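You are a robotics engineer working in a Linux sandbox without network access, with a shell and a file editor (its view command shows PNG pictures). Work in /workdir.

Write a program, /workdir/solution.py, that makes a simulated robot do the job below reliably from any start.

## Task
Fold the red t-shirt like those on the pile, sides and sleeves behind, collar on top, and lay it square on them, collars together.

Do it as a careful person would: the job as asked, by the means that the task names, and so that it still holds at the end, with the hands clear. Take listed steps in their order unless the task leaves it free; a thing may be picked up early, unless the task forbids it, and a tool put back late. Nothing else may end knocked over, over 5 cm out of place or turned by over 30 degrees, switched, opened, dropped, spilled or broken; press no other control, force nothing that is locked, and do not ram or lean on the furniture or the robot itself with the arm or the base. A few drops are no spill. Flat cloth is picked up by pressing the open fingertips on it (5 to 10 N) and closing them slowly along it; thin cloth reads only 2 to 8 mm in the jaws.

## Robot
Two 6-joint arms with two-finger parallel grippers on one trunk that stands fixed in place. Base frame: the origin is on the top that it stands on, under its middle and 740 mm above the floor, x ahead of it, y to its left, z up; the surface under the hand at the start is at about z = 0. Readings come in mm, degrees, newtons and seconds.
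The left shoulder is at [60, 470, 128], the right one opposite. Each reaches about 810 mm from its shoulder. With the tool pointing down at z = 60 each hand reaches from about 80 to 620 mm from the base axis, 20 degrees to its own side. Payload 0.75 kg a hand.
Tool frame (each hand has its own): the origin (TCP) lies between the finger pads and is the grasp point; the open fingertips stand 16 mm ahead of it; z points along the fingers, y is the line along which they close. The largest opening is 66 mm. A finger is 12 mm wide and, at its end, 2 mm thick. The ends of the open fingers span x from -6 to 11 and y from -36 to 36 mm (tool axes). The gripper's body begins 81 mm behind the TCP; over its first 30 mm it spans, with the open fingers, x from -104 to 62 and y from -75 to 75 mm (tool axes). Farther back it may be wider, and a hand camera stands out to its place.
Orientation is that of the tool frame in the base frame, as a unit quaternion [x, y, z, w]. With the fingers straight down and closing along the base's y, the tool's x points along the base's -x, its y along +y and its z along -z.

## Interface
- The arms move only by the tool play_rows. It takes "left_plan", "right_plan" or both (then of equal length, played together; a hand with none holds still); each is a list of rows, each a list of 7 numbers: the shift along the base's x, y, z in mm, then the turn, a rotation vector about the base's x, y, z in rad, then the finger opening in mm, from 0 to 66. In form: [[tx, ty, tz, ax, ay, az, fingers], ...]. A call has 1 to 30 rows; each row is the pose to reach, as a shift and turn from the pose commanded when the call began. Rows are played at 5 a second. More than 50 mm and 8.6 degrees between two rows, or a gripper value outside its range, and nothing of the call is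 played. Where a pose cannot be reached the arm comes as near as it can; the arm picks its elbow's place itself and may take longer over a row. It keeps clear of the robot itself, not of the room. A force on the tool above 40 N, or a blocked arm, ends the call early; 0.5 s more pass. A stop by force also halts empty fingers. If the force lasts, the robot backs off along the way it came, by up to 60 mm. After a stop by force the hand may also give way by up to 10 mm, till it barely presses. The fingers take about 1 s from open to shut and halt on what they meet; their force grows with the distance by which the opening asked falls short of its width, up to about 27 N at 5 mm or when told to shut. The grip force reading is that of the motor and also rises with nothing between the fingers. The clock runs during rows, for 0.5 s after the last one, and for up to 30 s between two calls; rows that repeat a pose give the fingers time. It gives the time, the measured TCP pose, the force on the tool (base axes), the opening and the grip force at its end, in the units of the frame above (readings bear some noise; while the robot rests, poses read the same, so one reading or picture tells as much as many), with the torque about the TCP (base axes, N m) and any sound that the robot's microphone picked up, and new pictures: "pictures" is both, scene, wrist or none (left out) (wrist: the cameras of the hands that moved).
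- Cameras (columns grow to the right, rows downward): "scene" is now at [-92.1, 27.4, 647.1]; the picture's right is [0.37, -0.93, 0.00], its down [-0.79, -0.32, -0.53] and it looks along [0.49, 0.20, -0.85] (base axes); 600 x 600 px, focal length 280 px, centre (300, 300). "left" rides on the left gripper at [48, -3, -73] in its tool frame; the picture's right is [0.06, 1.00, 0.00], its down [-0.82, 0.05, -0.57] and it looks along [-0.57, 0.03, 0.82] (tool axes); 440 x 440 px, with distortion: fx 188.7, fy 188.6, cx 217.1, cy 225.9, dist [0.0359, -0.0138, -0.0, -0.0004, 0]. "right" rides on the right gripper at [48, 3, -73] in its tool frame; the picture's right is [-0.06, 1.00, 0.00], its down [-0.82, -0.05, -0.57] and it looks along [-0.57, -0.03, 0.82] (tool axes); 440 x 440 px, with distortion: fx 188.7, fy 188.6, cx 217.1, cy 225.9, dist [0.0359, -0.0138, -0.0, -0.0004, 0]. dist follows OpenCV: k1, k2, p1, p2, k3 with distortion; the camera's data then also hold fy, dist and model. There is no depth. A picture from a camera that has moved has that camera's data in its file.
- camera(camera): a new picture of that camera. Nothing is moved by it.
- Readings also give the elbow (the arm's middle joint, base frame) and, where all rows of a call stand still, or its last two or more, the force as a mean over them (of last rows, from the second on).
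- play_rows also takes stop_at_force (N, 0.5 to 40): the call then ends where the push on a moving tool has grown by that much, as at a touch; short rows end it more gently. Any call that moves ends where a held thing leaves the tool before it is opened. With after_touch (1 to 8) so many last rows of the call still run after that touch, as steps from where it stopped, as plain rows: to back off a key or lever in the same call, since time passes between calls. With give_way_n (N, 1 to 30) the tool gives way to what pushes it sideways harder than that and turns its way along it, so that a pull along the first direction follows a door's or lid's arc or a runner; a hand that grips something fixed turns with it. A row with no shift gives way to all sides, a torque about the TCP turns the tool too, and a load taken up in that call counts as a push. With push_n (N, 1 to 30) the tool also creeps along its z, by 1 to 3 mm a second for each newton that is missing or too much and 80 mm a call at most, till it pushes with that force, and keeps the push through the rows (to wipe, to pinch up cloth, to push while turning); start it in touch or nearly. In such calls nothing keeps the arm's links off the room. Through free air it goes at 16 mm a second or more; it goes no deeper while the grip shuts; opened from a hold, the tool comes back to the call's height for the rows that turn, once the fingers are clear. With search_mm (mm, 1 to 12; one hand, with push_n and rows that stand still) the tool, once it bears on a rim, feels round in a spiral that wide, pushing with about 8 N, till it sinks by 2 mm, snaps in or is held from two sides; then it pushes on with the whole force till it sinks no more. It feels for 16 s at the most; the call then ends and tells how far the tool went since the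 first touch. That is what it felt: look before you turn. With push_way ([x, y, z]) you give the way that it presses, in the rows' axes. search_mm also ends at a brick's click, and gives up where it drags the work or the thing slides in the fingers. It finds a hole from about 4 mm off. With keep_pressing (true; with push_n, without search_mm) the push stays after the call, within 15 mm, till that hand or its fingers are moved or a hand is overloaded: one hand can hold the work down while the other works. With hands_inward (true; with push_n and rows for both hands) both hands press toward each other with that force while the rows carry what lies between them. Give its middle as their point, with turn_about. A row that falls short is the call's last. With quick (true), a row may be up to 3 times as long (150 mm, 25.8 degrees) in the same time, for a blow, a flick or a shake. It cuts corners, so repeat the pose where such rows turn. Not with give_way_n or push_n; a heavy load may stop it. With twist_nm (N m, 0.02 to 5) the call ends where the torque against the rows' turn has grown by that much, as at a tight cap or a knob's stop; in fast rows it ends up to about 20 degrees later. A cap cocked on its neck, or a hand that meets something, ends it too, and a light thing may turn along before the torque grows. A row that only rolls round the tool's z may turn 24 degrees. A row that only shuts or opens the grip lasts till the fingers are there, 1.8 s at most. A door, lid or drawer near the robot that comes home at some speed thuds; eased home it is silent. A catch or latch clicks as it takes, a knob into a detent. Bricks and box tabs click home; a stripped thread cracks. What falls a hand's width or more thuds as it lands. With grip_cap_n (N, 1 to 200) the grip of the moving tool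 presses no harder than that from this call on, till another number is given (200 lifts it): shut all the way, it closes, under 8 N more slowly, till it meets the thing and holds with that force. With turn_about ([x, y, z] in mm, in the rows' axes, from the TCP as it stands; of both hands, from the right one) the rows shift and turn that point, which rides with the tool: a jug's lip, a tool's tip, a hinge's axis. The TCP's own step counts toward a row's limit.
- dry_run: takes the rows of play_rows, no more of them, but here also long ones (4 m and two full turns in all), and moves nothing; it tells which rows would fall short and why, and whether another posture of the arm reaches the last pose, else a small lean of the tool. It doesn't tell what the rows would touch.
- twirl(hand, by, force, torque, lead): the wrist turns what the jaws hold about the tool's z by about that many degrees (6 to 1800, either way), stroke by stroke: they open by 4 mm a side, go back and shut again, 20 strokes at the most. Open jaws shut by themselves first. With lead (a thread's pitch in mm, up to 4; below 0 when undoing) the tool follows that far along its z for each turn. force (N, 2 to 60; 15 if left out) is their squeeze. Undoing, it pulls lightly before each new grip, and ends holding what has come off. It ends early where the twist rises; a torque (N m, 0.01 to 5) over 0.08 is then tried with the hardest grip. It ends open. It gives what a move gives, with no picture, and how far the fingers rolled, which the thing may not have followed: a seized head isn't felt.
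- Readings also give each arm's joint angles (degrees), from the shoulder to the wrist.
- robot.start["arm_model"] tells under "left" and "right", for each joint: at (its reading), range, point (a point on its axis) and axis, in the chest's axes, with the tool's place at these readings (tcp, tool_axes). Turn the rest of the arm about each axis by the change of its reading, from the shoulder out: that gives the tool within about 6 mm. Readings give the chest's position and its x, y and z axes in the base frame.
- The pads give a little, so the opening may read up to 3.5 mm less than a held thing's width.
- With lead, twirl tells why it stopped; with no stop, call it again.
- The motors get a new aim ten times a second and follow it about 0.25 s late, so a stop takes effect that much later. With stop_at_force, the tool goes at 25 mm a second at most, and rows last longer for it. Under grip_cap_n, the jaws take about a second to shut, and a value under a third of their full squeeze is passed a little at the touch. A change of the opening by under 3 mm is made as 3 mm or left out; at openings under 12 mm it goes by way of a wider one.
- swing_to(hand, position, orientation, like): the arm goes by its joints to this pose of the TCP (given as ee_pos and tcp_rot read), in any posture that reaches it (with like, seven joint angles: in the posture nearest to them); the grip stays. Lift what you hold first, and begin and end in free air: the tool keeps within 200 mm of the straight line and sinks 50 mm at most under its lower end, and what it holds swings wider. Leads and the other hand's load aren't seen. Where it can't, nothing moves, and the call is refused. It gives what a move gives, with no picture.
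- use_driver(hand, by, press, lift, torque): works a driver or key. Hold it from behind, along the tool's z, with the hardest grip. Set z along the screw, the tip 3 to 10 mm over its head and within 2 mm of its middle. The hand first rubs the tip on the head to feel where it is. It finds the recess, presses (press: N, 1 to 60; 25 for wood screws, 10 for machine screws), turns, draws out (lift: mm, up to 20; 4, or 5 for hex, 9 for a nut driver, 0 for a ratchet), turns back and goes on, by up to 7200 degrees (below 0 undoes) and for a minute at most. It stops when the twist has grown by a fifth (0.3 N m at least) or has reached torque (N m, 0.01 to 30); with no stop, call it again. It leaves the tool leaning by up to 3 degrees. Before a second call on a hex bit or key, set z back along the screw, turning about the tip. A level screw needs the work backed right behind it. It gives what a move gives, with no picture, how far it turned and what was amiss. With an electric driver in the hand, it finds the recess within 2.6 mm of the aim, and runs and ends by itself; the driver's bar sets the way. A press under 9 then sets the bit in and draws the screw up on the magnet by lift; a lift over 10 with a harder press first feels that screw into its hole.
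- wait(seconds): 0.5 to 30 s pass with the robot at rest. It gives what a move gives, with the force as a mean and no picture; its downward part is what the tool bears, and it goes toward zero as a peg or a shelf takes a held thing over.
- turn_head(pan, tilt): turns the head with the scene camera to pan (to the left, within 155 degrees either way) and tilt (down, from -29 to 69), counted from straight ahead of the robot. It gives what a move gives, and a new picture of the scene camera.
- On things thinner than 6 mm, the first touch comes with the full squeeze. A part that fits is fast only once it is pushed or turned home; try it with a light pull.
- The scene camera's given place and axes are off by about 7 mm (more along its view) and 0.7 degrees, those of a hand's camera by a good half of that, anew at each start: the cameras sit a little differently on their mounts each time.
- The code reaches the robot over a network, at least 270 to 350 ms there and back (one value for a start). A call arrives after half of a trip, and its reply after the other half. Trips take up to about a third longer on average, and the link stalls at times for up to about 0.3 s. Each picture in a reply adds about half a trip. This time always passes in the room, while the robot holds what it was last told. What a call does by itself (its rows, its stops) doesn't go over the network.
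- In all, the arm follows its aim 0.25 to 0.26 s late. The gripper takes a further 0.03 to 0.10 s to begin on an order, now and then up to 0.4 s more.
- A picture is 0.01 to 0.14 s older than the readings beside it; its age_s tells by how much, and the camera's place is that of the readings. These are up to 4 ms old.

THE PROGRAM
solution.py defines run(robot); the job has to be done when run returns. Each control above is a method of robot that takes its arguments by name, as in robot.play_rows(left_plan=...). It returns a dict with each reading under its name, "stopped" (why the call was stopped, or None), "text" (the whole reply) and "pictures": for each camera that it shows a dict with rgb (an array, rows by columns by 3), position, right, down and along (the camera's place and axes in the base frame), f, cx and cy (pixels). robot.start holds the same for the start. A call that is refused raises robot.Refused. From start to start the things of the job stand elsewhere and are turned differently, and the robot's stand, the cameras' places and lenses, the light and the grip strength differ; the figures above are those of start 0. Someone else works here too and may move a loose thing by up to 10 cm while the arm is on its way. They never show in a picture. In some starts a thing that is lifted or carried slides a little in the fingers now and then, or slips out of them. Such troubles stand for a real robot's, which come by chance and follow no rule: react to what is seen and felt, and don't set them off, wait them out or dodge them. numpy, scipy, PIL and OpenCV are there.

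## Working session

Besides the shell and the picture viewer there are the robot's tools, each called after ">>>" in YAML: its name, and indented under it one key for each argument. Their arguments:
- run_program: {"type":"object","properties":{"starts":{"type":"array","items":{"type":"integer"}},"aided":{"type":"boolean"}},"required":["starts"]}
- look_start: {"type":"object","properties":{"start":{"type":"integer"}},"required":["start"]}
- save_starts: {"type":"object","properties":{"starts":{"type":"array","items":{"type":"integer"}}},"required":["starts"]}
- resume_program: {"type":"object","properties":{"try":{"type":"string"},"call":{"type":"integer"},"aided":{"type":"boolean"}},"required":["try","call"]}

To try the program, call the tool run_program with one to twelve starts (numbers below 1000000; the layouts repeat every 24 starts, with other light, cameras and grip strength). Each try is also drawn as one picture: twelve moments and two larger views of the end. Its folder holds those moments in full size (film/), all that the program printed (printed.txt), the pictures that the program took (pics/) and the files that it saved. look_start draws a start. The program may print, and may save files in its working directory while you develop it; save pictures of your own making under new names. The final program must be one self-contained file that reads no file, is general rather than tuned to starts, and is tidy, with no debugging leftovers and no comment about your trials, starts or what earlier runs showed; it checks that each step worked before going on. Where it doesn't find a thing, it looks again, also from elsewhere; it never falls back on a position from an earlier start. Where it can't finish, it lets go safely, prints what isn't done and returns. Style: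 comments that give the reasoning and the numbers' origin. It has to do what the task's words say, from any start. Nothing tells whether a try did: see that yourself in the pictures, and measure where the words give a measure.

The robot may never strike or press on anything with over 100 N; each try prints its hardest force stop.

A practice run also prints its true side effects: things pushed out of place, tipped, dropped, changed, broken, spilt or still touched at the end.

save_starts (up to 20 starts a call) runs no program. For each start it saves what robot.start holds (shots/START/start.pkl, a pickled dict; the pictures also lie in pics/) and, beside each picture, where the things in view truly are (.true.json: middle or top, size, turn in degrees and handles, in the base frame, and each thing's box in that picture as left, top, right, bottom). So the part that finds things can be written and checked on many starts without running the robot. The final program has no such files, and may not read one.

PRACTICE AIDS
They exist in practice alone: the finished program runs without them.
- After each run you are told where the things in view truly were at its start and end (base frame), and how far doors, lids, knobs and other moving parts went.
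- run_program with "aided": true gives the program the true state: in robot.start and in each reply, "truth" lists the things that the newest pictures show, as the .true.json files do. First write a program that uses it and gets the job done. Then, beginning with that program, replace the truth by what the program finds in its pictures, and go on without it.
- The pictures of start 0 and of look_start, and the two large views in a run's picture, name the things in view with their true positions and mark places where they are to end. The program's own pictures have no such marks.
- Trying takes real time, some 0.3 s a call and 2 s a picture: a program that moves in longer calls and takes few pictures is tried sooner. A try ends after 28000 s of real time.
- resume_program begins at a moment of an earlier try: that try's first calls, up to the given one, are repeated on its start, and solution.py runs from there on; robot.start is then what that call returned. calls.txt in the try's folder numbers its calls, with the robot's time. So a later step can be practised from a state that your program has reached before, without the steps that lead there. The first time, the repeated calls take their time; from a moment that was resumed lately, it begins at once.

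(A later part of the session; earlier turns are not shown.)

View /workdir/out/a.png

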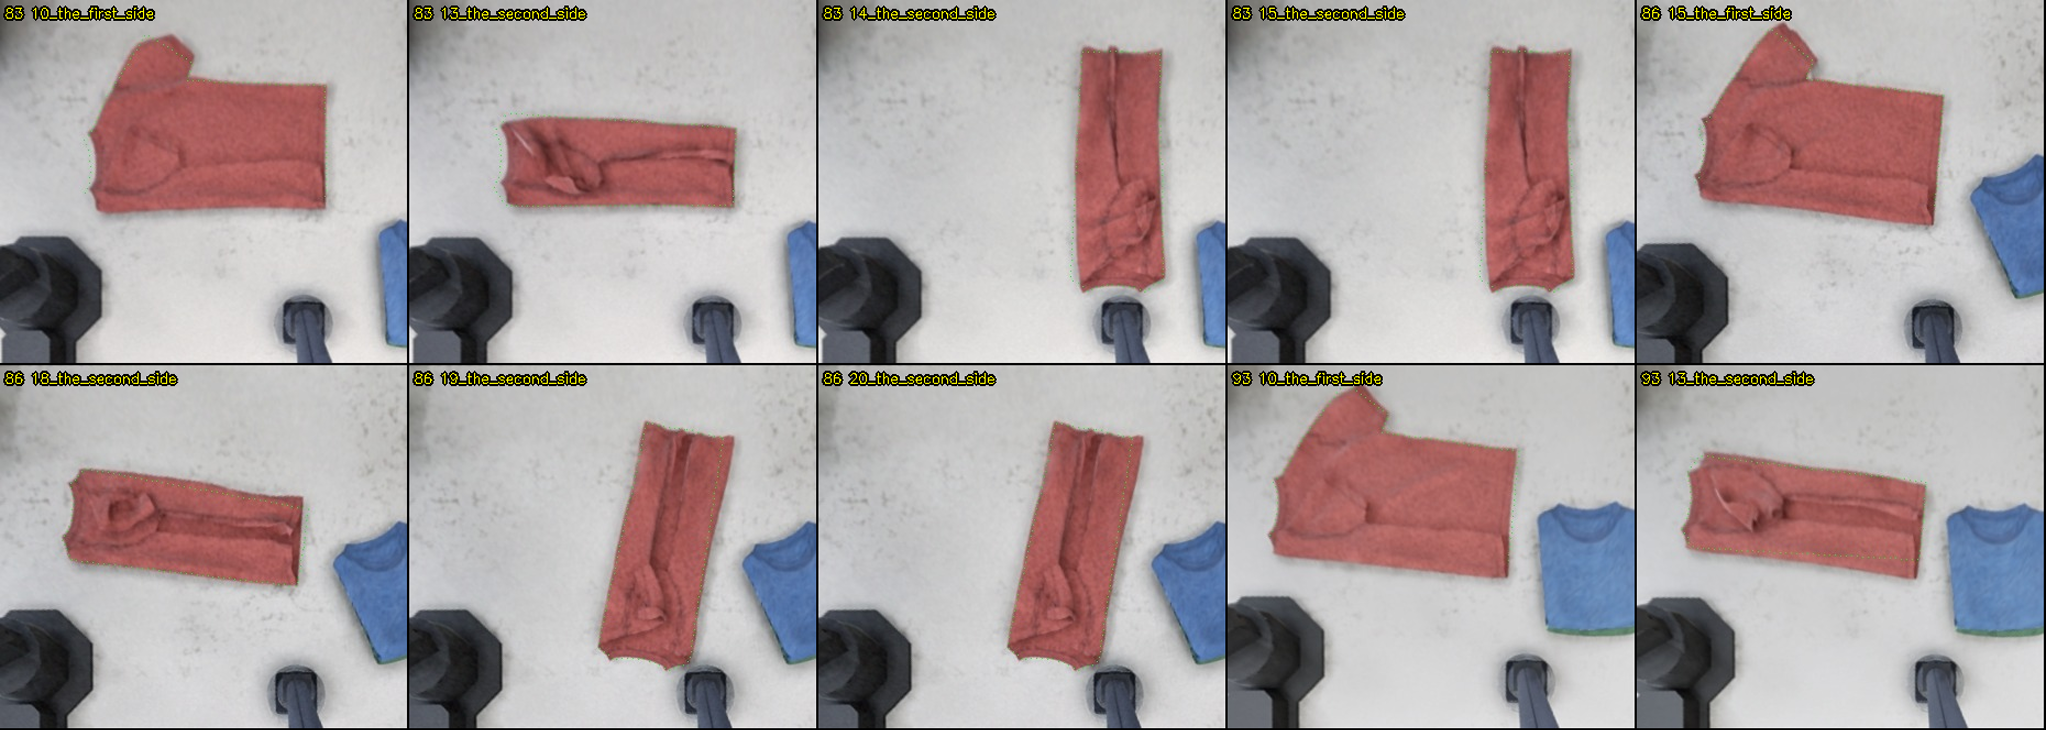

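```bash
cd /workdir; cp -r src dev/src_023; wc -l src/*; cat src/a_head.py src/b_motion.py
```

```text
   46 src/a_head.py
  259 src/b_motion.py
  179 src/c_vision.py
  137 src/d_shapes.py
  252 src/e_skills.py
  255 src/f_spread.py
  290 src/g_fold.py
   76 src/y_debug.py
   26 src/z_exp.py
   28 src/z_probe.py
   21 src/z_res.py
 1569 total
"""Folds the red t-shirt like those on the pile and lays it on them.

Lengths are in mm and angles in degrees, in the base frame unless said otherwise.
"""
import itertools
import math

import cv2
import numpy as np
from scipy import ndimage, optimize
from scipy.spatial.transform import Rotation

LEFT, RIGHT = HANDS = ('left', 'right')
OTHER = {LEFT: RIGHT, RIGHT: LEFT}
SIDE = {LEFT: 1, RIGHT: -1}


class Setback(Exception):
    """A step did not work, but the shirt can be taken up again."""


def unit(v):
    v = np.asarray(v, float)
    return v / (np.linalg.norm(v) + 1e-9)


def way(angle):
    return np.array([math.cos(math.radians(angle)), math.sin(math.radians(angle))])


def azimuth(v):
    return math.degrees(math.atan2(v[1], v[0]))


def wrap(angle, period=360):
    return (angle + period / 2) % period - period / 2


def dist(a, b):
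    return float(np.linalg.norm(np.asarray(a, float)[:2] - np.asarray(b, float)[:2]))


def at(xy, z):
    return np.array([xy[0], xy[1], z], float)


# ---------------------------------------------------------------- arms

SHOULDER = {LEFT: np.array([60., 470, 128]), RIGHT: np.array([60., -470, 128])}
UPPER_ARM, FOREARM, WRIST_TO_TCP = 306, 300, 200   # from robot.start['arm_model']
TCP_TO_TIP = 16
MAX_WRIST_REACH = 586   # leaves the elbow bent by 30 degrees
WRIST_PITCH = 14, 116   # straight, the wrist has to flip; its joint ends at 126
MAX_ROLL = 168          # the joint ends at 175
DOWN = Rotation.from_quat([0, 1, 0, 0])
# The hand's rail, its block, its camera and its wrist, as [x, y, z, radius] in tool axes.
HAND_BALLS = np.array([[0, 46, -84, 36], [0, -46, -84, 36], [-83, 10, -110, 29], [-83, -10, -110, 29],
                       [44, 0, -84, 22], [0, 0, -140, 36], [0, 0, -200, 42]], float)
BALL_PAIRS = HAND_BALLS[:, 3] + HAND_BALLS[:, 3:]
FOREARM_RADIUS = 50
# The robot's own parts, as dry_run finds them: [radius, height] of an arm's foot and
# shoulder and of the pole's foot; the head's pole leans back.
ARM_FOOT, POLE_FOOT, POLE_RADIUS, POLE_SLOPE = ([100, 95], [65, 180]), [50, 85], 22, -0.18
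LEAST_ROOM, HANDS_APART = 14, 22   # a hand may truly lie 10 mm from where it is read
WALL_DOUBT = 12   # how much nearer the wall may be than it looks


def bearing(hand, p):
    return azimuth(np.asarray(p)[:2] - SHOULDER[hand][:2])


def radius(hand, p):
    return dist(p, SHOULDER[hand])


def norms(vectors):
    return np.linalg.norm(vectors, axis=-1)


def square_grid(half, step):
    marks = np.arange(-half, half + 1, step)
    return np.stack(np.meshgrid(marks, marks), -1).reshape(-1, 2)


def leaning(lean):
    lean = np.radians(lean)
    return Rotation.from_rotvec(np.stack([lean[..., 1], -lean[..., 0], 0 * lean[..., 0]], -1))


class Room:
    """What the arms must keep off: the wall's x and the frame of the pile."""
    wall, pile = 1000, None

    def floor(self, points):
        """How high the table is built up below points, with a hand's breadth round the pile."""
        if self.pile is None:
            return 0
        off = np.abs(self.pile.local(points) - [FOLDED_LENGTH / 2, 0]) - [FOLDED_LENGTH / 2, FOLDED_WIDTH / 2]
        return (PILE_HEIGHT - 6) * (off.max(-1) < 25)   # the pile is soft, so less room will do


class Pose:
    """A hand's pose. tip is the point between the fingertips; yaw is the heading of the
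    tool's -x, so the jaws close along yaw + 90; lean is how many degrees the fingers
    swing out of the vertical, toward x and y."""

    def __init__(self, hand, tip, yaw, lean=(0, 0), gap=0):
        self.hand, self.tip, self.gap = hand, np.array(tip, float), gap
        self.bearing = bearing(hand, tip)
        self.yaw, self.lean = yaw, np.array(lean, float)

    @classmethod
    def read(cls, hand, reply, gap):
        rotation = Rotation.from_quat(reply[hand + '_tcp_rot'])
        fingers = rotation.apply([0, 0, 1])
        lean = math.degrees(math.acos(np.clip(-fingers[2], -1, 1))) * unit(fingers[:2])
        pose = cls(hand, np.array(reply[hand + '_ee_pos']) + TCP_TO_TIP * fingers, 0, lean, gap)
        heading = azimuth((leaning(lean).inv() * rotation).apply([-1, 0, 0]))
        pose.yaw = pose.bearing + wrap(heading - pose.bearing)
        return pose

    def rotation(self, lean=None):
        return leaning(self.lean if lean is None else lean) * (Rotation.from_rotvec([0, 0, math.radians(self.yaw)]) * DOWN)

    def tcp(self):
        return self.tip - self.rotation().apply([0, 0, TCP_TO_TIP])

    def balls(self, lean=None):
        """The middles of HAND_BALLS, for one lean or for many."""
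        offsets = HAND_BALLS[:, :3] - [0, 0, TCP_TO_TIP]
        return self.tip + np.einsum('...ij,kj->...ki', self.rotation(lean).as_matrix(), offsets)

    def margins(self, leans, room):
        """For each lean: what the arm has to spare in reach (mm) and wrist angle (degrees),
        and the least gap between the arm and the room or the robot itself."""
        balls, shoulder = self.balls(leans), SHOULDER[self.hand]
        wrist = balls[:, -1]
        fingers, span = (self.tip - wrist) / (TCP_TO_TIP + WRIST_TO_TCP), wrist - shoulder
        slope = np.arctan2(norms(span[:, :2]), span[:, 2]) + np.arccos(np.minimum(norms(span) / (UPPER_ARM + FOREARM), 1))
        outward = span[:, :2] / norms(span[:, :2])[:, None]
        forearm, inward = (np.c_[np.sin(a)[:, None] * outward, np.cos(a)] for a in (slope, slope + np.pi / 2))
        pitch = np.degrees(np.arccos(np.clip((forearm * fingers).sum(1), -1, 1)))
        bent = np.degrees(np.arcsin(np.clip((inward * fingers).sum(1), -1, 1)))
        seen_from_tool = self.rotation(leans).inv().apply(forearm)
        turned = self.yaw - self.bearing
        roll = turned + wrap(np.degrees(np.arctan2(-seen_from_tool[:, 1], -seen_from_tool[:, 0])) - turned)
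        spare = np.min([MAX_WRIST_REACH - norms(span), WRIST_PITCH[1] - pitch, bent - WRIST_PITCH[0],
                        MAX_ROLL + 3 - np.abs(roll)], axis=0)

        marks = np.arange(45, FOREARM, 45)
        balls = np.concatenate([balls, wrist[:, None] - marks[:, None] * forearm[:, None]], 1)
        x, y, z = np.moveaxis(balls, -1, 0)
        post = lambda away, size: np.maximum(away - size[0], z - size[1])
        before_pole = x - POLE_SLOPE * z   # an arm must not look for a way round behind it
        gaps = [room.wall - WALL_DOUBT - x, z - np.maximum(min(self.tip[2], PILE_HEIGHT), room.floor(balls)),
                np.hypot(np.maximum(before_pole, 0), y) + np.minimum(before_pole, 0) * (np.abs(y) < 45) - POLE_RADIUS,
                post(np.hypot(x, y), POLE_FOOT), *(post(norms(balls[..., :2] - shoulder[:2]), size) for size in ARM_FOOT)]
        return spare, (np.min(gaps, axis=0) - np.r_[HAND_BALLS[:, 3], [FOREARM_RADIUS] * len(marks)]).min(1)

    def leaned_clear(self, room):
        """The same pose, leaning just so much more as it takes to reach and to keep clear."""
        best = self.lean
        for offsets in (np.zeros((1, 2)), square_grid(96, 6), square_grid(5, 1)):
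            leans = best + offsets
            spare, clear = self.margins(leans, room)
            cost = norms(leans - self.lean) + 10 * np.maximum(0, -spare) + 3 * np.maximum(0, LEAST_ROOM - clear)
            if cost.min() == 0:
                return self
            best = leans[np.argmin(cost)]
        return Pose(self.hand, self.tip, self.yaw, best, self.gap)

    def toward(self, goal, part, swing=False):
        """Part of the way to the goal: straight, or swinging round the arm's foot."""
        mix = lambda a, b: a + part * (b - a)
        tip = mix(self.tip, goal.tip)
        if swing:
            out = mix(radius(self.hand, self.tip), radius(self.hand, goal.tip))
            tip[:2] = SHOULDER[self.hand][:2] + out * way(mix(self.bearing, goal.bearing))
        pose = Pose(self.hand, tip, mix(self.yaw, goal.yaw), mix(self.lean, goal.lean), goal.gap)
        pose.yaw = pose.bearing + np.clip(pose.yaw - pose.bearing, -MAX_ROLL, MAX_ROLL)
        return pose

    def moved(self, by=0, lean=0):
        return Pose(self.hand, self.tip + by, self.yaw, self.lean + lean, self.gap)


def kept_clear(row, room):
    """The row with each hand clear of the room, and the wrists splayed just so far as
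    it takes to keep the hands off each other."""
    if len(row) == 1:
        return {h: pose.leaned_clear(room) for h, pose in row.items()}
    apart, tried = unit((row[LEFT].tip - row[RIGHT].tip)[:2]), []
    for splay in range(0, 41, 4):
        tried.append({h: row[h].moved(lean=-SIDE[h] * splay * apart).leaned_clear(room) for h in HANDS})
        if hands_gap(tried[-1]) >= HANDS_APART:
            break
    return max(tried, key=hands_gap)


def hands_gap(row):
    return (norms(row[LEFT].balls()[:, None] - row[RIGHT].balls()) - BALL_PAIRS).min()


def to(tip=None, yaw=None, lean=None, gap=None, by=None):
    """A hand's goal in one leg of a move; what is left out stays as it is. A new tip
    brings the fingers as upright as the arm allows, unless a lean is given."""
    return dict(tip=tip, yaw=yaw, lean=lean, gap=gap, by=by)


def to_pose(pose):
    return to(pose.tip, pose.yaw, pose.lean, pose.gap)


class Leg:
    """A stretch of a move: the hands' goals, at what mean speed, in how many rows at least.
    With swing the hands go round the arms' feet; with taut they keep their distance."""

    def __init__(self, goals=None, speed=500, rows=1, ease=False, swing=False, taut=False):
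        self.goals, self.speed, self.rows = goals or {}, speed, rows
        self.ease, self.swing, self.taut = ease, swing, taut

    def between(self, start, end, part):
        row = {h: start[h].toward(end[h], part, self.swing) for h in start}
        if self.taut:
            span = lambda poses: poses[LEFT].tip - poses[RIGHT].tip
            length = (1 - part) * np.linalg.norm(span(start)) + part * np.linalg.norm(span(end))
            short = length * unit(span(row)) - span(row)
            row = {h: row[h].moved(SIDE[h] * short / 2) for h in row}
        return row


class Arms:
    """Turns legs into rows. The soft joints rest off their command, so each move is
    reckoned from the measured pose and the error does not add up."""

    def __init__(self, robot):
        self.robot, self.reply, self.room = robot, robot.start, Room()
        self.gap = {h: float(np.clip(robot.start[h + '_grip_width'], 0, 66)) for h in HANDS}

    def pose(self, hand):
        return Pose.read(hand, self.reply, self.gap[hand])

    def holds(self, hand):
        """Shut on nothing the jaws read 0.0; on cloth, 1 mm and more."""
        return self.gap[hand] == 0 and 0.3 < self.reply[hand + '_grip_width'] < 25

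    def thickness(self, hand):
        """What the jaws hold, as it reads in a firm grip; in a light one it reads 0.6 mm more."""
        return self.reply[hand + '_grip_width'] - 0.6 * (self.reply[hand + '_finger_force'] < 12)

    def goal_pose(self, now, goal):
        pick = lambda key, default: default if goal[key] is None else goal[key]
        tip = pick('tip', now.tip + pick('by', 0))
        pose = Pose(now.hand, tip, pick('yaw', now.yaw), pick('lean', now.lean if goal['tip'] is None else (0, 0)),
                    pick('gap', now.gap))
        return pose.toward(pose, 1).leaned_clear(self.room)

    def leg_rows(self, start, end, leg, quick):
        max_step, max_turn = (140, 22) if quick else (46, 8)   # a little under the rows' limits

        def steps(a, b):
            turn = lambda h: math.degrees((b[h].rotation() * a[h].rotation().inv()).magnitude())
            return math.ceil(max(max(np.linalg.norm(b[h].tcp() - a[h].tcp()) / max_step, turn(h) / max_turn,
                                     abs(b[h].yaw - a[h].yaw) / max_turn, 1) for h in a))
        length = max(np.linalg.norm(end[h].tip - start[h].tip) for h in start)
        parts = np.linspace(0, 1, 1 + max(leg.rows, math.ceil(5 * length / leg.speed), steps(start, end)))[1:]
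        rows = [start]
        for part in (1 - np.cos(np.pi * parts)) / 2 if leg.ease else parts:
            last, row = rows[-1], kept_clear(leg.between(start, end, part), self.room)
            count = steps(last, row)
            rows += [{h: last[h].toward(row[h], k / count) for h in row} for k in range(1, count + 1)]
        return rows[1:]

    def move(self, *legs, pictures=None, **options):
        """Plays the legs; tells whether they were played to the end."""
        quick = not options
        hands = [h for h in HANDS if any(h in leg.goals for leg in legs)]
        now, rows = {h: self.pose(h) for h in hands}, []
        anchor = now
        for leg in legs:
            end = {h: self.goal_pose(now[h], leg.goals.get(h, to())) for h in hands}
            rows += self.leg_rows(now, kept_clear(end, self.room), leg, quick)
            now = rows[-1]
        while rows:
            played, rows = rows[:30], rows[30:]
            call = {h + '_plan': [[float(v) for v in (*(row[h].tcp() - anchor[h].tcp()),
                                                      *(row[h].rotation() * anchor[h].rotation().inv()).as_rotvec(),
                                                      row[h].gap)] for row in played] for h in hands}
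            if quick:
                call['quick'] = True
            if pictures and not rows:
                call['pictures'] = pictures
            try:
                self.reply = self.robot.play_rows(**call, **options)
            except self.robot.Refused:
                log('REFUSED')
                return False
            anchor = played[-1]
            self.gap.update({h: anchor[h].gap for h in hands})
            if self.reply['stopped'] or 'out of reach' in self.reply['text']:
                log('stopped', self.reply['stopped'], [l for l in self.reply['text'].split('\n') if 'reach' in l or 'stop' in l])
                return False
        return True
```

```bash
cd /workdir; cat src/c_vision.py src/d_shapes.py
```

```text
# ---------------------------------------------------------------- pictures

# Pictures are laid flat on a grid over the table: ahead is up, left is left.
CELL = 2.0
GRID_X, GRID_Y = np.meshgrid(np.arange(720, -220, -CELL), np.arange(780, -480, -CELL), indexing='ij')
GRID = np.stack([GRID_X, GRID_Y], -1)


def to_cell(p):
    """[x, y] to [column, row]."""
    return (GRID[0, 0] - np.asarray(p, float)[..., :2])[..., ::-1] / CELL


def from_cell(c):
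    return GRID[0, 0] - CELL * np.asarray(c, float)[..., ::-1]


def sample(grid, p):
    cell = to_cell(p)
    return ndimage.map_coordinates(grid, [cell[..., 1], cell[..., 0]], order=1, mode='nearest', output=np.float32)


def disc(size):
    return cv2.getStructuringElement(cv2.MORPH_ELLIPSE, (int(size) | 1,) * 2)


def morph(mask, operation, mm):
    return cv2.morphologyEx(mask.astype(np.uint8), operation, disc(mm / CELL)) > 0


def depth_inside(mask):
    """Signed distance to the mask's edge, positive inside."""
    measure = lambda m: np.minimum(cv2.distanceTransform(m.astype(np.uint8), cv2.DIST_L2, 5), 999)
    return CELL * np.where(mask, measure(mask) - 0.5, 0.5 - measure(~mask))


def paint(polygon):
    mask = np.zeros(GRID_X.shape, np.uint8)
    cv2.fillPoly(mask, [np.round(16 * to_cell(polygon)).astype(np.int32)], 1, shift=4)
    return mask > 0


def blobs(mask, least_area=0):
    """The mask's connected parts, largest first."""
    _, labels, stats, _ = cv2.connectedComponentsWithStats(mask.astype(np.uint8))
    order = 1 + np.argsort(-stats[1:, cv2.CC_STAT_AREA])
    return [labels == k for k in order if stats[k, cv2.CC_STAT_AREA] * CELL ** 2 >= least_area]


def project(camera, points):
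    """Pixels of points, and how far before the lens these lie."""
    ray = points - np.asarray(camera['position'], float)
    depth = ray @ np.asarray(camera['along'], float)
    xy = np.stack([ray @ np.asarray(camera[k], float) for k in ('right', 'down')], -1)
    xy /= np.maximum(depth, 1e-3)[..., None]
    if camera.get('dist') is not None:
        r2 = np.minimum((xy ** 2).sum(-1), 2.5)
        xy *= (1 + camera['dist'][0] * r2 + camera['dist'][1] * r2 ** 2)[..., None]
    return camera['f'] * xy + [camera['cx'], camera['cy']], depth


class View:
    """A picture as if all in it lay at one height, sorted by colour."""

    def __init__(self, camera, height=3.0, table=None):
        self.camera, self.table = camera, table
        pixel, depth = project(camera, np.dstack([GRID, np.full(GRID_X.shape, height)]))
        rows, columns = camera['rgb'].shape[:2]
        self.seen = (depth > 20) & (pixel > 1).all(-1) & (pixel < [columns - 2, rows - 2]).all(-1)
        pixel = np.clip(pixel, -9, 9999).astype(np.float32)
        rgb = cv2.GaussianBlur(camera['rgb'], (0, 0), 0.6)
        rgb = cv2.remap(rgb, pixel[..., 0], pixel[..., 1], cv2.INTER_LINEAR).astype(np.float32) + 3
        on_table = self.seen & (table.mask if table else (np.abs(GRID_X - 220) < 250) & (np.abs(GRID_Y) < 400))
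        # Seen at a low angle the cloth shines pale, so only what lies below the camera counts.
        below = norms(GRID - camera['position'][:2]) < 1.6 * (camera['position'][2] - height)
        # Glare that burns out half of the picture leaves the cloth pale; a steep curve makes up for it.
        glare = (camera['rgb'].min(-1) > 250).mean() > 0.5
        self.rgb = (rgb / self.white(rgb[on_table & below], rgb[on_table])) ** (4 if glare else 1)
        red, green, blue = np.moveaxis(self.rgb, -1, 0)
        self.bright = self.rgb.max(-1)
        self.vivid = 1 - self.rgb.min(-1) / self.bright
        # The shirt's red is 0.6 short of green and blue; half of that marks its edge.
        warm = self.seen & (blue < 0.69 * red) & (self.bright > 0.12)
        self.red = warm & (green < 0.69 * red)
        self.yellow = warm & ~self.red & (blue < 0.72 * green) & (green < 1.05 * red) & (self.bright > 0.4)
        self.blue = self.seen & (blue > 1.5 * red) & (blue > 1.12 * green) & (self.bright > 0.2)
        if glare:   # the print burns out to a hole, and the pile to turquoise
            self.yellow = ndimage.binary_fill_holes(self.red) & ~self.red
            self.blue = self.seen & (blue > 1.25 * red) & (self.bright > 0.2)
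        self.cloth = self.find_cloth(table.mask) if table else None
        # The black arms may hide cloth; the thin shadow round the cloth does not.
        dark = morph((self.bright < 0.42) & (self.vivid < 0.45) & ~warm, cv2.MORPH_OPEN, 14)
        self.known = self.seen & ~morph(dark, cv2.MORPH_DILATE, 10)

    @staticmethod
    def white(*samples):
        """The bare table's colour, which takes out the light's and the camera's cast."""
        for colours in samples:
            pale = colours[(colours.min(-1) > 0.62 * colours.max(-1)) & (colours.min(-1) > 70)]
            if len(pale) > 200:
                level = pale.min(-1)
                return np.median(pale[level >= 0.75 * np.percentile(level, 97)], axis=0)
        return np.full(3, 200, np.float32)

    def find_cloth(self, table):
        both = morph((self.red | self.yellow) & table, cv2.MORPH_CLOSE, 6)
        cloth = np.zeros_like(both)
        for blob in blobs(both, 150):
            if (blob & self.red).sum() > 0.3 * blob.sum():   # the print is yellow, but so is the soap
                cloth |= blob
        for hole in blobs(ndimage.binary_fill_holes(cloth) & ~cloth):
            if hole.sum() * CELL ** 2 < 1500:
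                cloth |= hole
        return cloth


class Table:
    """The table's near and far edges, which run along y; the wall stands at the far one."""

    def __init__(self, view):
        columns = (GRID_Y[0] > -200) & (GRID_Y[0] < 420)
        xs = GRID_X[:, 0]
        pale = np.where(view.seen & (view.vivid < 0.25), view.bright, 0)[:, columns]
        level = np.percentile(pale, 75, axis=1)
        far = np.median(np.where(view.seen, view.rgb[..., 2], 0)[:, columns], axis=1)
        step = np.roll(far, -3) - np.roll(far, 3)
        self.far = float(xs[np.argmax(np.where((xs > 420) & (xs < 708), step, -1))])
        bare = xs[(xs < 0) & (level < 0.45)]
        self.near = float(bare.max() if len(bare) else xs.min())
        self.mask = (GRID_X > self.near + 8) & (GRID_X < self.far + 25)


def outline(mask):
    """The edge of the mask's largest part, as points 2 mm apart, anticlockwise."""
    contours = cv2.findContours(mask.astype(np.uint8), cv2.RETR_EXTERNAL, cv2.CHAIN_APPROX_NONE)[0]
    if not contours:
        return np.zeros((0, 2))
    points = from_cell(max(contours, key=cv2.contourArea)[:, 0])
    points = ndimage.gaussian_filter1d(points, 1.0, axis=0, mode='wrap')
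    if cv2.contourArea(points.astype(np.float32), oriented=True) < 0:
        points = points[::-1]
    return resample(np.vstack([points, points[:1]]), 2)


def resample(line, step):
    line = np.asarray(line, float)
    run = np.r_[0, np.cumsum(np.linalg.norm(np.diff(line, axis=0), axis=1))]
    marks = np.arange(0, run[-1], step)
    return np.stack([np.interp(marks, run, line[:, k]) for k in (0, 1)], -1)


class Corner:
    def __init__(self, point, inward, bend=90, sides=(0, 0)):
        self.point, self.inward, self.bend, self.sides = point, inward, bend, sides


def corners(view, span=20, least_bend=40):
    """Where the cloth's edge bends outward, with the lengths of straight edge to each side."""
    edge = outline(view.cloth)
    k = span // 2
    if len(edge) < 6 * k:
        return []
    back, ahead = edge - np.roll(edge, k, 0), np.roll(edge, -k, 0) - edge
    bend = np.degrees(np.arctan2(back[:, 0] * ahead[:, 1] - back[:, 1] * ahead[:, 0], (back * ahead).sum(1)))
    clear = ndimage.minimum_filter1d(sample(view.known, edge) > 0.5, k + 1, mode='wrap')
    peaks = (bend == ndimage.maximum_filter1d(bend, 2 * k + 1, mode='wrap')) & (bend > least_bend) & clear

    def straight(i, sense):
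        side = edge[(i + sense * np.arange(2, 100)) % len(edge)]
        for n in range(6, len(side)):
            along = unit(side[n] - side[0])
            if np.abs((side[:n] - side[0]) @ [-along[1], along[0]]).max() > 4 + 0.06 * n:
                break
        return 2 * n

    return [Corner(edge[i], unit(unit(ahead[i]) - unit(back[i])), bend[i], (straight(i, -1), straight(i, 1)))
            for i in np.flatnonzero(peaks)]


# ---------------------------------------------------------------- shapes

# The flat shirt, measured in pictures: [down from the neck's corners, across from the middle].
NECK, SHOULDER_SEAM, SLEEVE_TIP, CUFF_END, ARMPIT, HEM_CORNER = (
    np.array(p, float) for p in ([0, 53], [44, 137], [111, 247], [196, 195], [185, 163], [437, 155]))
PRINT = np.array([114., 0])   # the yellow sun on the chest
LENGTH = HEM_CORNER[0]
MIRROR = np.array([1, -1])
COLLAR = [[12, 0], [9, 30], NECK, [11, 64]]


def both_sides(half):
    """A symmetric outline, anticlockwise, from its half that starts at the neck's middle."""
    half = np.array(half, float)
    return np.vstack([half[::-1], half[1:] * MIRROR])


SHIRT = both_sides([*COLLAR, SHOULDER_SEAM, SLEEVE_TIP, CUFF_END, ARMPIT, HEM_CORNER, [LENGTH + 3, 0]])
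SHIRT_TOP = np.array([(SLEEVE_TIP + 2 * CUFF_END) / 3, SLEEVE_TIP, SHOULDER_SEAM, *COLLAR[::-1], *MIRROR * np.array(COLLAR[1:])])
# The pile's half width is 90 mm, and a fold spreads by 6 mm when the shirt is turned over. The
# side folds close in toward the hem, so that it hides under the top half with its loose flaps.
SHOULDER_CREASE, HEM_CREASE = 84, 71
# The lower body, seen from the middle of the hem.
SHIRT_HEM = both_sides([[0, 0], [3, 155], [130, 159]])
# Collar, open side and hem of a shirt whose other side is folded in.
OPEN_SIDE = np.array([[LENGTH + 2, -45], [LENGTH + 3, 0], HEM_CORNER, ARMPIT, CUFF_END, SLEEVE_TIP, SHOULDER_SEAM,
                      *COLLAR[::-1], [9, -30], [2, -46]], float)
ONE_SIDE_IN = np.vstack([OPEN_SIDE, [[24, -SHOULDER_CREASE], [LENGTH, -HEM_CREASE], OPEN_SIDE[0]]])
STRIP = both_sides([*COLLAR, [18, SHOULDER_CREASE - 4], [28, SHOULDER_CREASE], [LENGTH - 2, HEM_CREASE], [LENGTH, 0]])
FOLDED_LENGTH, FOLDED_WIDTH = 217, 178
FOLDED = both_sides([*COLLAR, [18, 84], [28, 89], [205, 86], [214, 74], [FOLDED_LENGTH, 0]])


class Frame:
    """Where a shape lies: the middle between the neck's corners, and the way to the hem."""

    def __init__(self, origin, angle):
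        self.origin, self.angle = np.array(origin, float), wrap(angle)
        self.axes = np.array([way(angle), way(angle + 90)])

    def place(self, p):
        return self.origin + np.asarray(p, float) @ self.axes

    def local(self, p):
        return (np.asarray(p, float)[..., :2] - self.origin) @ self.axes.T


class Matcher:
    """Fits an outline to the edge of a mask; hidden stretches count as half right."""
    FAR = 12.0

    def __init__(self, mask, known, shape):
        self.depth, self.known, self.mask = depth_inside(mask), known.astype(np.float32), mask
        self.points = resample(shape, 8)
        along = np.gradient(self.points, axis=0)
        self.inward = along[:, ::-1] * [-1, 1] / np.linalg.norm(along, axis=1)[:, None]

    def errors(self, frame):
        points, inner = frame.place(self.points), frame.place(self.points + 10 * self.inward)
        error = np.maximum(np.abs(sample(self.depth, points)), 6 - sample(self.depth, inner))
        return np.minimum(error, self.FAR), sample(self.known, points) > 0.5

    def cost(self, frame):
        error, seen = self.errors(frame)
        return float(np.where(seen, error, self.FAR / 2).mean())

    def polish(self, frame):
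        middle = self.points.mean(0)
        pivot = frame.place(middle)

        def moved(x):
            turned = Frame(pivot + x[:2], frame.angle + x[2] / 2.5)
            return Frame(turned.place(-middle), turned.angle)
        best = optimize.minimize(lambda x: self.cost(moved(x)), np.zeros(3), method='Nelder-Mead',
                                 options=dict(initial_simplex=np.vstack([np.zeros(3), 9 * np.eye(3)]) - 2,
                                              xatol=0.3, fatol=0.01, maxfev=150))
        return moved(best.x)

    def search(self, max_angle=180):
        """Tries the shape's origin at each place of the edge and polishes the likeliest."""
        edge = outline(self.mask)
        if len(edge) < 100:
            return None
        across = np.roll(edge, 30, 0) - np.roll(edge, -30, 0)
        sunk = self.points[np.argmin(np.abs(self.points[:, 1]) + self.points[:, 0]), 0]
        guesses = [Frame(edge[i] - sunk * way(azimuth(across[i]) - 90), azimuth(across[i]) - 90 + turn)
                   for i in range(0, len(edge), 4) for turn in (-9, 0, 9)]
        guesses = sorted((f for f in guesses if abs(f.angle) <= max_angle), key=self.cost)
        return min(map(self.polish, guesses[:8]), key=self.cost, default=None)


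def extent(mask, frame, axis, marks):
    """From where to where the mask reaches along one of the frame's axes, at marks on the other."""
    run = np.arange(-300, 520, 1.0)
    points = np.stack(np.broadcast_arrays(run, np.array(marks, float)[:, None])[::1 - 2 * axis], -1)
    inside = sample(mask, frame.place(points)) > 0.5
    if not inside.any(1).all():
        raise Setback('the shirt is not in the shape that it should have')
    return np.array([run[row][[0, -1]] for row in inside])


PILE_HEIGHT = 40   # two folded shirts


def find_pile(camera, table, max_error):
    """The frame of the pile's top shirt, or None."""
    view = View(camera, PILE_HEIGHT, table)
    fits = []
    for blob in blobs(morph(view.blue & table.mask, cv2.MORPH_CLOSE, 8), 15000):
        hidden = ~view.known | morph(view.cloth, cv2.MORPH_DILATE, 10)
        matcher = Matcher(blob, ~hidden | morph(blob, cv2.MORPH_ERODE, 10), FOLDED)
        frame = matcher.search()
        if frame:
            fits.append((matcher.cost(frame), frame))
    error, frame = min(fits, key=lambda fit: fit[0], default=(Matcher.FAR, None))
    return frame if error < max_error else None


def register(scene, close, spot, guess, width=45, reach=44):
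    """By how much the cloth round spot lies shifted in a hand's view, or None."""
    signed = lambda view: np.where(view.cloth, 1, np.where(view.known, -1, 0)).astype(np.float32)
    half, slack = int(2.2 * width / CELL), int(reach / CELL)
    cut = lambda grid, p, n: cv2.getRectSubPix(grid, (2 * n + 1,) * 2, tuple(float(v) for v in to_cell(p)))
    bell = np.exp(-(np.arange(-half, half + 1) * CELL / width) ** 2 / 2)
    weight = np.outer(bell, bell).astype(np.float32)
    patch, field = cut(signed(scene), spot, half) * weight, cut(signed(close), spot + guess, half + slack)
    overlap = cv2.matchTemplate(np.abs(field), np.abs(patch), cv2.TM_CCORR)
    agree = cv2.matchTemplate(field, patch, cv2.TM_CCORR) / np.maximum(overlap, 0.15 * weight.sum())
    steps = np.arange(-slack, slack + 1) * CELL
    # Along a straight edge nothing tells; there the guess holds.
    score = agree - 0.05 * (steps[:, None] ** 2 + steps[None] ** 2) / 30 ** 2
    row, column = np.unravel_index(np.argmax(score), score.shape)
    if agree[row, column] < 0.7:
        return None
    return guess - np.array([steps[row], steps[column]])
```

```bash
cd /workdir; cat src/e_skills.py
```

```text
# ---------------------------------------------------------------- seeing and taking hold

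HEAD = dict(pan=15, tilt=55)   # shows the table from the left arm's foot to the pile
OTHER_HEAD_POSES = (15, 55), (-20, 62), (50, 58), (10, 69)
PARKED = {LEFT: (250, 590, 210), RIGHT: (230, -430, 210)}   # out of the head camera's way
TRAVEL_HEIGHT = 125   # over the heap, the pile and the bowl
HOVER = 40            # near enough to aim, far enough to see round the fingers
PRESS = 6             # N
# The least that the jaws read on a pleat of one ply, of front and back, and of these with a flap.
ONE_PLY, TWO_PLIES, FOUR_PLIES = 1.4, 2.65, 3.5
USUAL_BEARING = {LEFT: -45, RIGHT: 65}   # from the arms' feet to the middle of the table


class Grip:
    """A place to pinch. The jaws close along `closing`, give or take `slack` degrees.
    `line` is the way in the cloth that will run from the right hand to the left, along
    `heading`. The cloth lies `thick` on a `floor`. `width` is how much of its edge is used
    to find the place again. If the jaws read under `least`, a new try goes farther `inward`.
    Of the two yaws that close the same way, one `facing` the given heading is preferred.
    With `scoop` the fingers swing back against `closing` by so many degrees."""

    def __init__(self, spot, closing, line, inward, slack=20, gap=40, floor=0, thick=6, width=45, heading=90,
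                 least=0, facing=None, scoop=0):
        self.spot, self.closing, self.slack, self.gap = np.array(spot, float), closing, slack, gap
        self.inward, self.floor, self.thick, self.width, self.least = way(inward), floor, thick, width, least
        self.facing = np.zeros(2) if facing is None else way(facing)
        self.lean = -scoop * way(closing)
        self.turn = wrap(heading - line)
        self.line = heading - self.turn

    @classmethod
    def on(cls, corner, hand, floor=0):
        inward = azimuth(corner.inward)
        inset = 45 if floor else 18   # on the pile, no fingertip may go down beside the shirt
        return cls(corner.point + inset * corner.inward, inward, inward + 90 + 90 * SIDE[hand], inward,
                   slack=48, gap=48, floor=floor, thick=16 if floor else 6, width=35)


class Worker:
    """Looks, pinches and lets go. Places are as the head camera sees them."""

    def __init__(self, robot):
        self.robot, self.arms = robot, Arms(robot)
        self.table = None
        self.sightings = []
        self.twist = {}   # each hand's yaw less the heading of the line between the holds

    @property
    def pile(self):
        return self.arms.room.pile

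    def picture(self, name='scene'):
        pictures = self.arms.reply.get('pictures') or {}
        return pictures.get(name) or self.robot.camera(camera=name)['pictures'][name]

    def look(self, height=3.0):
        return View(self.picture(), height, self.table)

    def look_for(self, what, find):
        """What `find` makes of a picture; the head turns elsewhere till it makes something."""
        found = find(self.picture())
        if not found:
            for pan, tilt in OTHER_HEAD_POSES:
                found = found or find(self.robot.turn_head(pan=pan, tilt=tilt)['pictures']['scene'])
            self.arms.reply = self.robot.turn_head(**HEAD)
        if not found:
            raise Setback(what + ' is nowhere to be seen')
        return found

    def survey(self):
        self.arms.reply = self.robot.turn_head(**HEAD)
        self.table = Table(View(self.picture()))
        self.arms.room.wall = self.table.far
        self.stand_back()
        self.arms.room.pile = self.look_for('the pile', lambda camera: find_pile(camera, self.table, 5))
        log('table', self.table.near, self.table.far, 'pile', self.pile.origin.round(), round(self.pile.angle))

    def from_pile(self, spot):
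        return -cv2.pointPolygonTest(self.pile.place(FOLDED).astype(np.float32), tuple(map(float, spot[:2])), True)

    def shift(self, hand, spot):
        """Arm and head camera disagree by up to 25 mm. This is what the hands' cameras have
        shown of that so far, carried over to spot: a share common to both arms, a share of
        each arm, and one that changes over the table."""
        def alike(hand_a, a, hand_b, b):
            return 80 + (hand_a == hand_b) * (50 + 70 * math.exp(-(dist(a, b) / 260) ** 2 / 2))
        if not self.sightings:
            return np.zeros(2)
        among = [[alike(*a[:2], *b[:2]) for b in self.sightings] for a in self.sightings]
        weights = np.linalg.solve(among + 12 * np.eye(len(among)), [alike(hand, spot, *s[:2]) for s in self.sightings])
        return weights @ [s[2] for s in self.sightings]

    def aim(self, hand, spot, z):
        return at(np.asarray(spot)[:2] + self.shift(hand, spot), z)

    def place_of(self, hand):
        tip = self.arms.pose(hand).tip
        return at(tip[:2] - self.shift(hand, tip), tip[2])

    def span(self):
        return float(np.linalg.norm(self.place_of(LEFT) - self.place_of(RIGHT)))

    def pinch_poses(self, hand, grip):
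        """The poses for a grip, each with its drawback, best first. Both fingertips must
        meet the cloth together, so the hand leans about the line of closing and barely along it."""
        if grip.floor == 0 and self.from_pile(grip.spot) < 35:
            return []
        tip = self.aim(hand, grip.spot, grip.floor)
        heading = bearing(hand, tip)
        swings = np.array([[about, along] for about in range(-56, 57, 7) for along in (-12, -6, 0, 6, 12)])
        found = []
        for turn in np.linspace(-grip.slack, grip.slack, 3 + 2 * int(grip.slack / 12)):
            for side in (90, -90):
                yaw = heading + wrap(grip.closing + turn + side - heading)
                rolls = abs(yaw - heading), abs(yaw + grip.turn - USUAL_BEARING[hand])
                if max(rolls) > MAX_ROLL:
                    continue
                leans = grip.lean + swings @ [way(yaw), way(yaw + 90)]
                margins = Pose(hand, tip, yaw).margins(leans, self.arms.room)
                for (about, along), lean, spare, clear in zip(swings, leans, *margins):
                    if spare > 0 and clear > LEAST_ROOM:
                        drawback = (0.6 * abs(turn) + 0.7 * abs(about) + 0.01 * about ** 2 + 0.5 * along ** 2 + 2 * max(0, 30 - clear)
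                                    + 0.05 * rolls[0] + 0.15 * rolls[1] + 0.5 * max(0, rolls[1] - 115)
                                    - 10 * grip.facing @ way(yaw))
                        found.append((drawback, Pose(hand, tip, yaw, lean, grip.gap)))
        return sorted(found, key=lambda pair: pair[0])

    def choose_poses(self, grips):
        """The best poses for the grips in which the hands keep clear of each other."""
        options = [self.pinch_poses(h, grips[h])[:260] if h in grips else [(0, self.arms.pose(h))] for h in HANDS]
        if not all(options):
            return None
        left, right = (np.array([pose.balls() for _, pose in found]) for found in options)
        gaps = lambda z: (norms(left[:, None, :, None] - right[None, :, None] + [0, 0, z]) - BALL_PAIRS).min((2, 3))
        drawbacks = np.add.outer(*([drawback for drawback, _ in found] for found in options))
        drawbacks += 5 * np.maximum(0, HANDS_APART - 4 - np.minimum(gaps(HOVER), gaps(-HOVER)))   # one pinches first
        drawbacks[gaps(0) < HANDS_APART] = np.inf
        best = np.unravel_index(np.argmin(drawbacks), drawbacks.shape)
        return {h: found[k][1] for h, found, k in zip(HANDS, options, best) if h in grips} if drawbacks[best] < np.inf else None

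    def travel(self, poses, pictures=None):
        """Up, round the arms' feet and down to the poses."""
        high = max([TRAVEL_HEIGHT] + [p.tip[2] for p in poses.values()])
        up = {h: to(by=[0, 0, max(0, TRAVEL_HEIGHT - self.arms.pose(h).tip[2])]) for h in poses}
        over = {h: to_pose(p.moved([0, 0, high - p.tip[2]])) for h, p in poses.items()}
        return self.arms.move(Leg(up), Leg(over, 600, swing=True), Leg({h: to_pose(p) for h, p in poses.items()}, 400),
                              pictures=pictures)

    def approach(self, poses, pictures=None):
        if not self.travel(poses, pictures):
            raise Setback('the way to the cloth was not free')

    def park(self, *hands, pictures=None):
        for _ in range(2):
            if self.travel({h: Pose(h, PARKED[h], bearing(h, PARKED[h]), gap=48) for h in hands}, pictures):
                break

    def stand_back(self):
        """Parks the empty hands, and sees whether the pile is still where it was."""
        self.park(*HANDS, pictures='scene')
        self.arms.room.pile = self.pile_now(2.5)

    def pile_now(self, max_error):
        """With its collar hidden the pile fits either way round, so a large turn is not believed."""
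        pile = find_pile(self.picture(), self.table, max_error)
        return pile if pile and not (self.pile and abs(wrap(pile.angle - self.pile.angle)) > 60) else self.pile

    def pinch(self, view, grips, tries=3):
        """Pinches the cloth of the view with each hand that has a grip, one after the other."""
        poses = self.choose_poses(grips)
        if not poses:
            log('no poses', {h: (g.spot.round().tolist(), round(g.closing), round(g.turn), round(self.from_pile(g.spot)), sorted({round(p.yaw) for _, p in self.pinch_poses(h, g)})) for h, g in grips.items()})
            raise Setback('the hands cannot reach the cloth')
        hover = lambda hand: poses[hand].moved([0, 0, HOVER + grips[hand].thick - 6])
        self.approach({h: hover(h) for h in grips}, 'wrist')
        for hand, grip in grips.items():
            for again in range(tries):
                if again:
                    self.let_go(hand)
                    # The fingers are 100 mm long; they swing inward and the hand stays clear of the other.
                    grip.spot += 7 * grip.inward
                    poses[hand] = poses[hand].moved(at(7 * grip.inward, 0), 4 * grip.inward)
                    self.arms.move(Leg({hand: to_pose(hover(hand))}, 150), Leg(), pictures='wrist')
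                self.press_and_shut(view, grip, poses[hand], PRESS + 1.5 * again)
                if self.arms.holds(hand) and self.arms.thickness(hand) > grip.least:
                    break
            if not self.arms.holds(hand):
                raise Setback('the fingers shut on nothing')
            self.twist[hand] = poses[hand].yaw - grip.line

    def press_and_shut(self, view, grip, pose, force):
        hand = pose.hand
        close = View(self.picture(hand), grip.floor + grip.thick / 2, self.table)
        shift = register(view, close, grip.spot, self.shift(hand, grip.spot), grip.width)
        log('pinch', hand, grip.spot.round(), 'closing', round(grip.closing), 'yaw', round(pose.yaw), pose.lean.round(), 'guess', self.shift(hand, grip.spot).round(), 'shift', None if shift is None else shift.round())
        snap_pinch(view, close, grip, pose, shift)
        if shift is None:
            raise Setback('the cloth is not where it was seen')
        self.sightings.append((hand, grip.spot.copy(), shift))
        above = lambda z: Leg({hand: to(at(grip.spot + shift, grip.floor + grip.thick / 2 + z), pose.yaw, pose.lean, grip.gap)})
        # The last millimetres are left to the creep of push_n, so that the tips land softly.
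        self.arms.move(above(26), above(17), above(11), Leg(rows=6), Leg({hand: to(gap=0)}), Leg(),
                       push_n=force, push_way=[0, 0, -1])
        state(self, 'pinched', hand)

    def let_go(self, *hands):
        """A leaning hand opens without its lower finger sinking, and draws back along
        the fingers, so that it does not scoop the cloth up again."""
        gap = 36
        turns = {h: self.arms.pose(h).rotation() for h in hands}
        self.arms.move(Leg({h: to(by=[0, 0, gap / 2 * abs(turn.apply([0, 1, 0])[2])], gap=gap) for h, turn in turns.items()}),
                       Leg({h: to(by=turn.apply([0, 0, -55])) for h, turn in turns.items()}, 160))

    def put_down(self):
        """After a setback: lowers what still hangs to the free middle of the table, and lets go."""
        carriers = [h for h in HANDS if self.arms.holds(h) and self.place_of(h)[2] > 110]
        self.let_go(*(h for h in HANDS if h not in carriers[:1]))
        for hand in carriers[:1]:
            self.park(OTHER[hand])
            self.arms.move(Leg({hand: to([300, 110, 470])}, 250), Leg({hand: to([330, 220, 70])}, 250))
            self.let_go(hand)
        self.stand_back()

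    def check_hold(self, *hands):
        if not all(self.arms.holds(h) for h in hands):
            raise Setback('the cloth slipped out')

    def carry(self, *legs, pictures=None):
        """A move with the cloth in both hands."""
        if not self.arms.move(*legs, pictures=pictures):
            raise Setback('the hands were held up')
        self.check_hold(LEFT, RIGHT)

    def both(self, middle, heading, span, z, tilt=0):
        """Goals for the hands as the ends of a line that runs from the right one to the left.
        The fingers tilt toward the line's right (ahead, if it runs along y), as far as the hands
        then keep off each other."""
        for share in (1, 0.6, 0.2):
            goals = {h: to(self.aim(h, np.asarray(middle)[:2] + SIDE[h] * span / 2 * way(heading), height),
                           heading + self.twist[h], share * tilt * way(heading - 90))
                     for h, height in zip(HANDS, np.broadcast_to(z, 2))}
            row = {h: self.arms.goal_pose(self.arms.pose(h), goals[h]) for h in HANDS}
            if hands_gap(kept_clear(row, self.arms.room)) >= HANDS_APART:
                break
        return goals

    def line(self):
        """The middle and the heading of the line between the hands."""
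        left, right = (self.place_of(h)[:2] for h in HANDS)
        return (left + right) / 2, 90 + wrap(azimuth(left - right) - 90)
```

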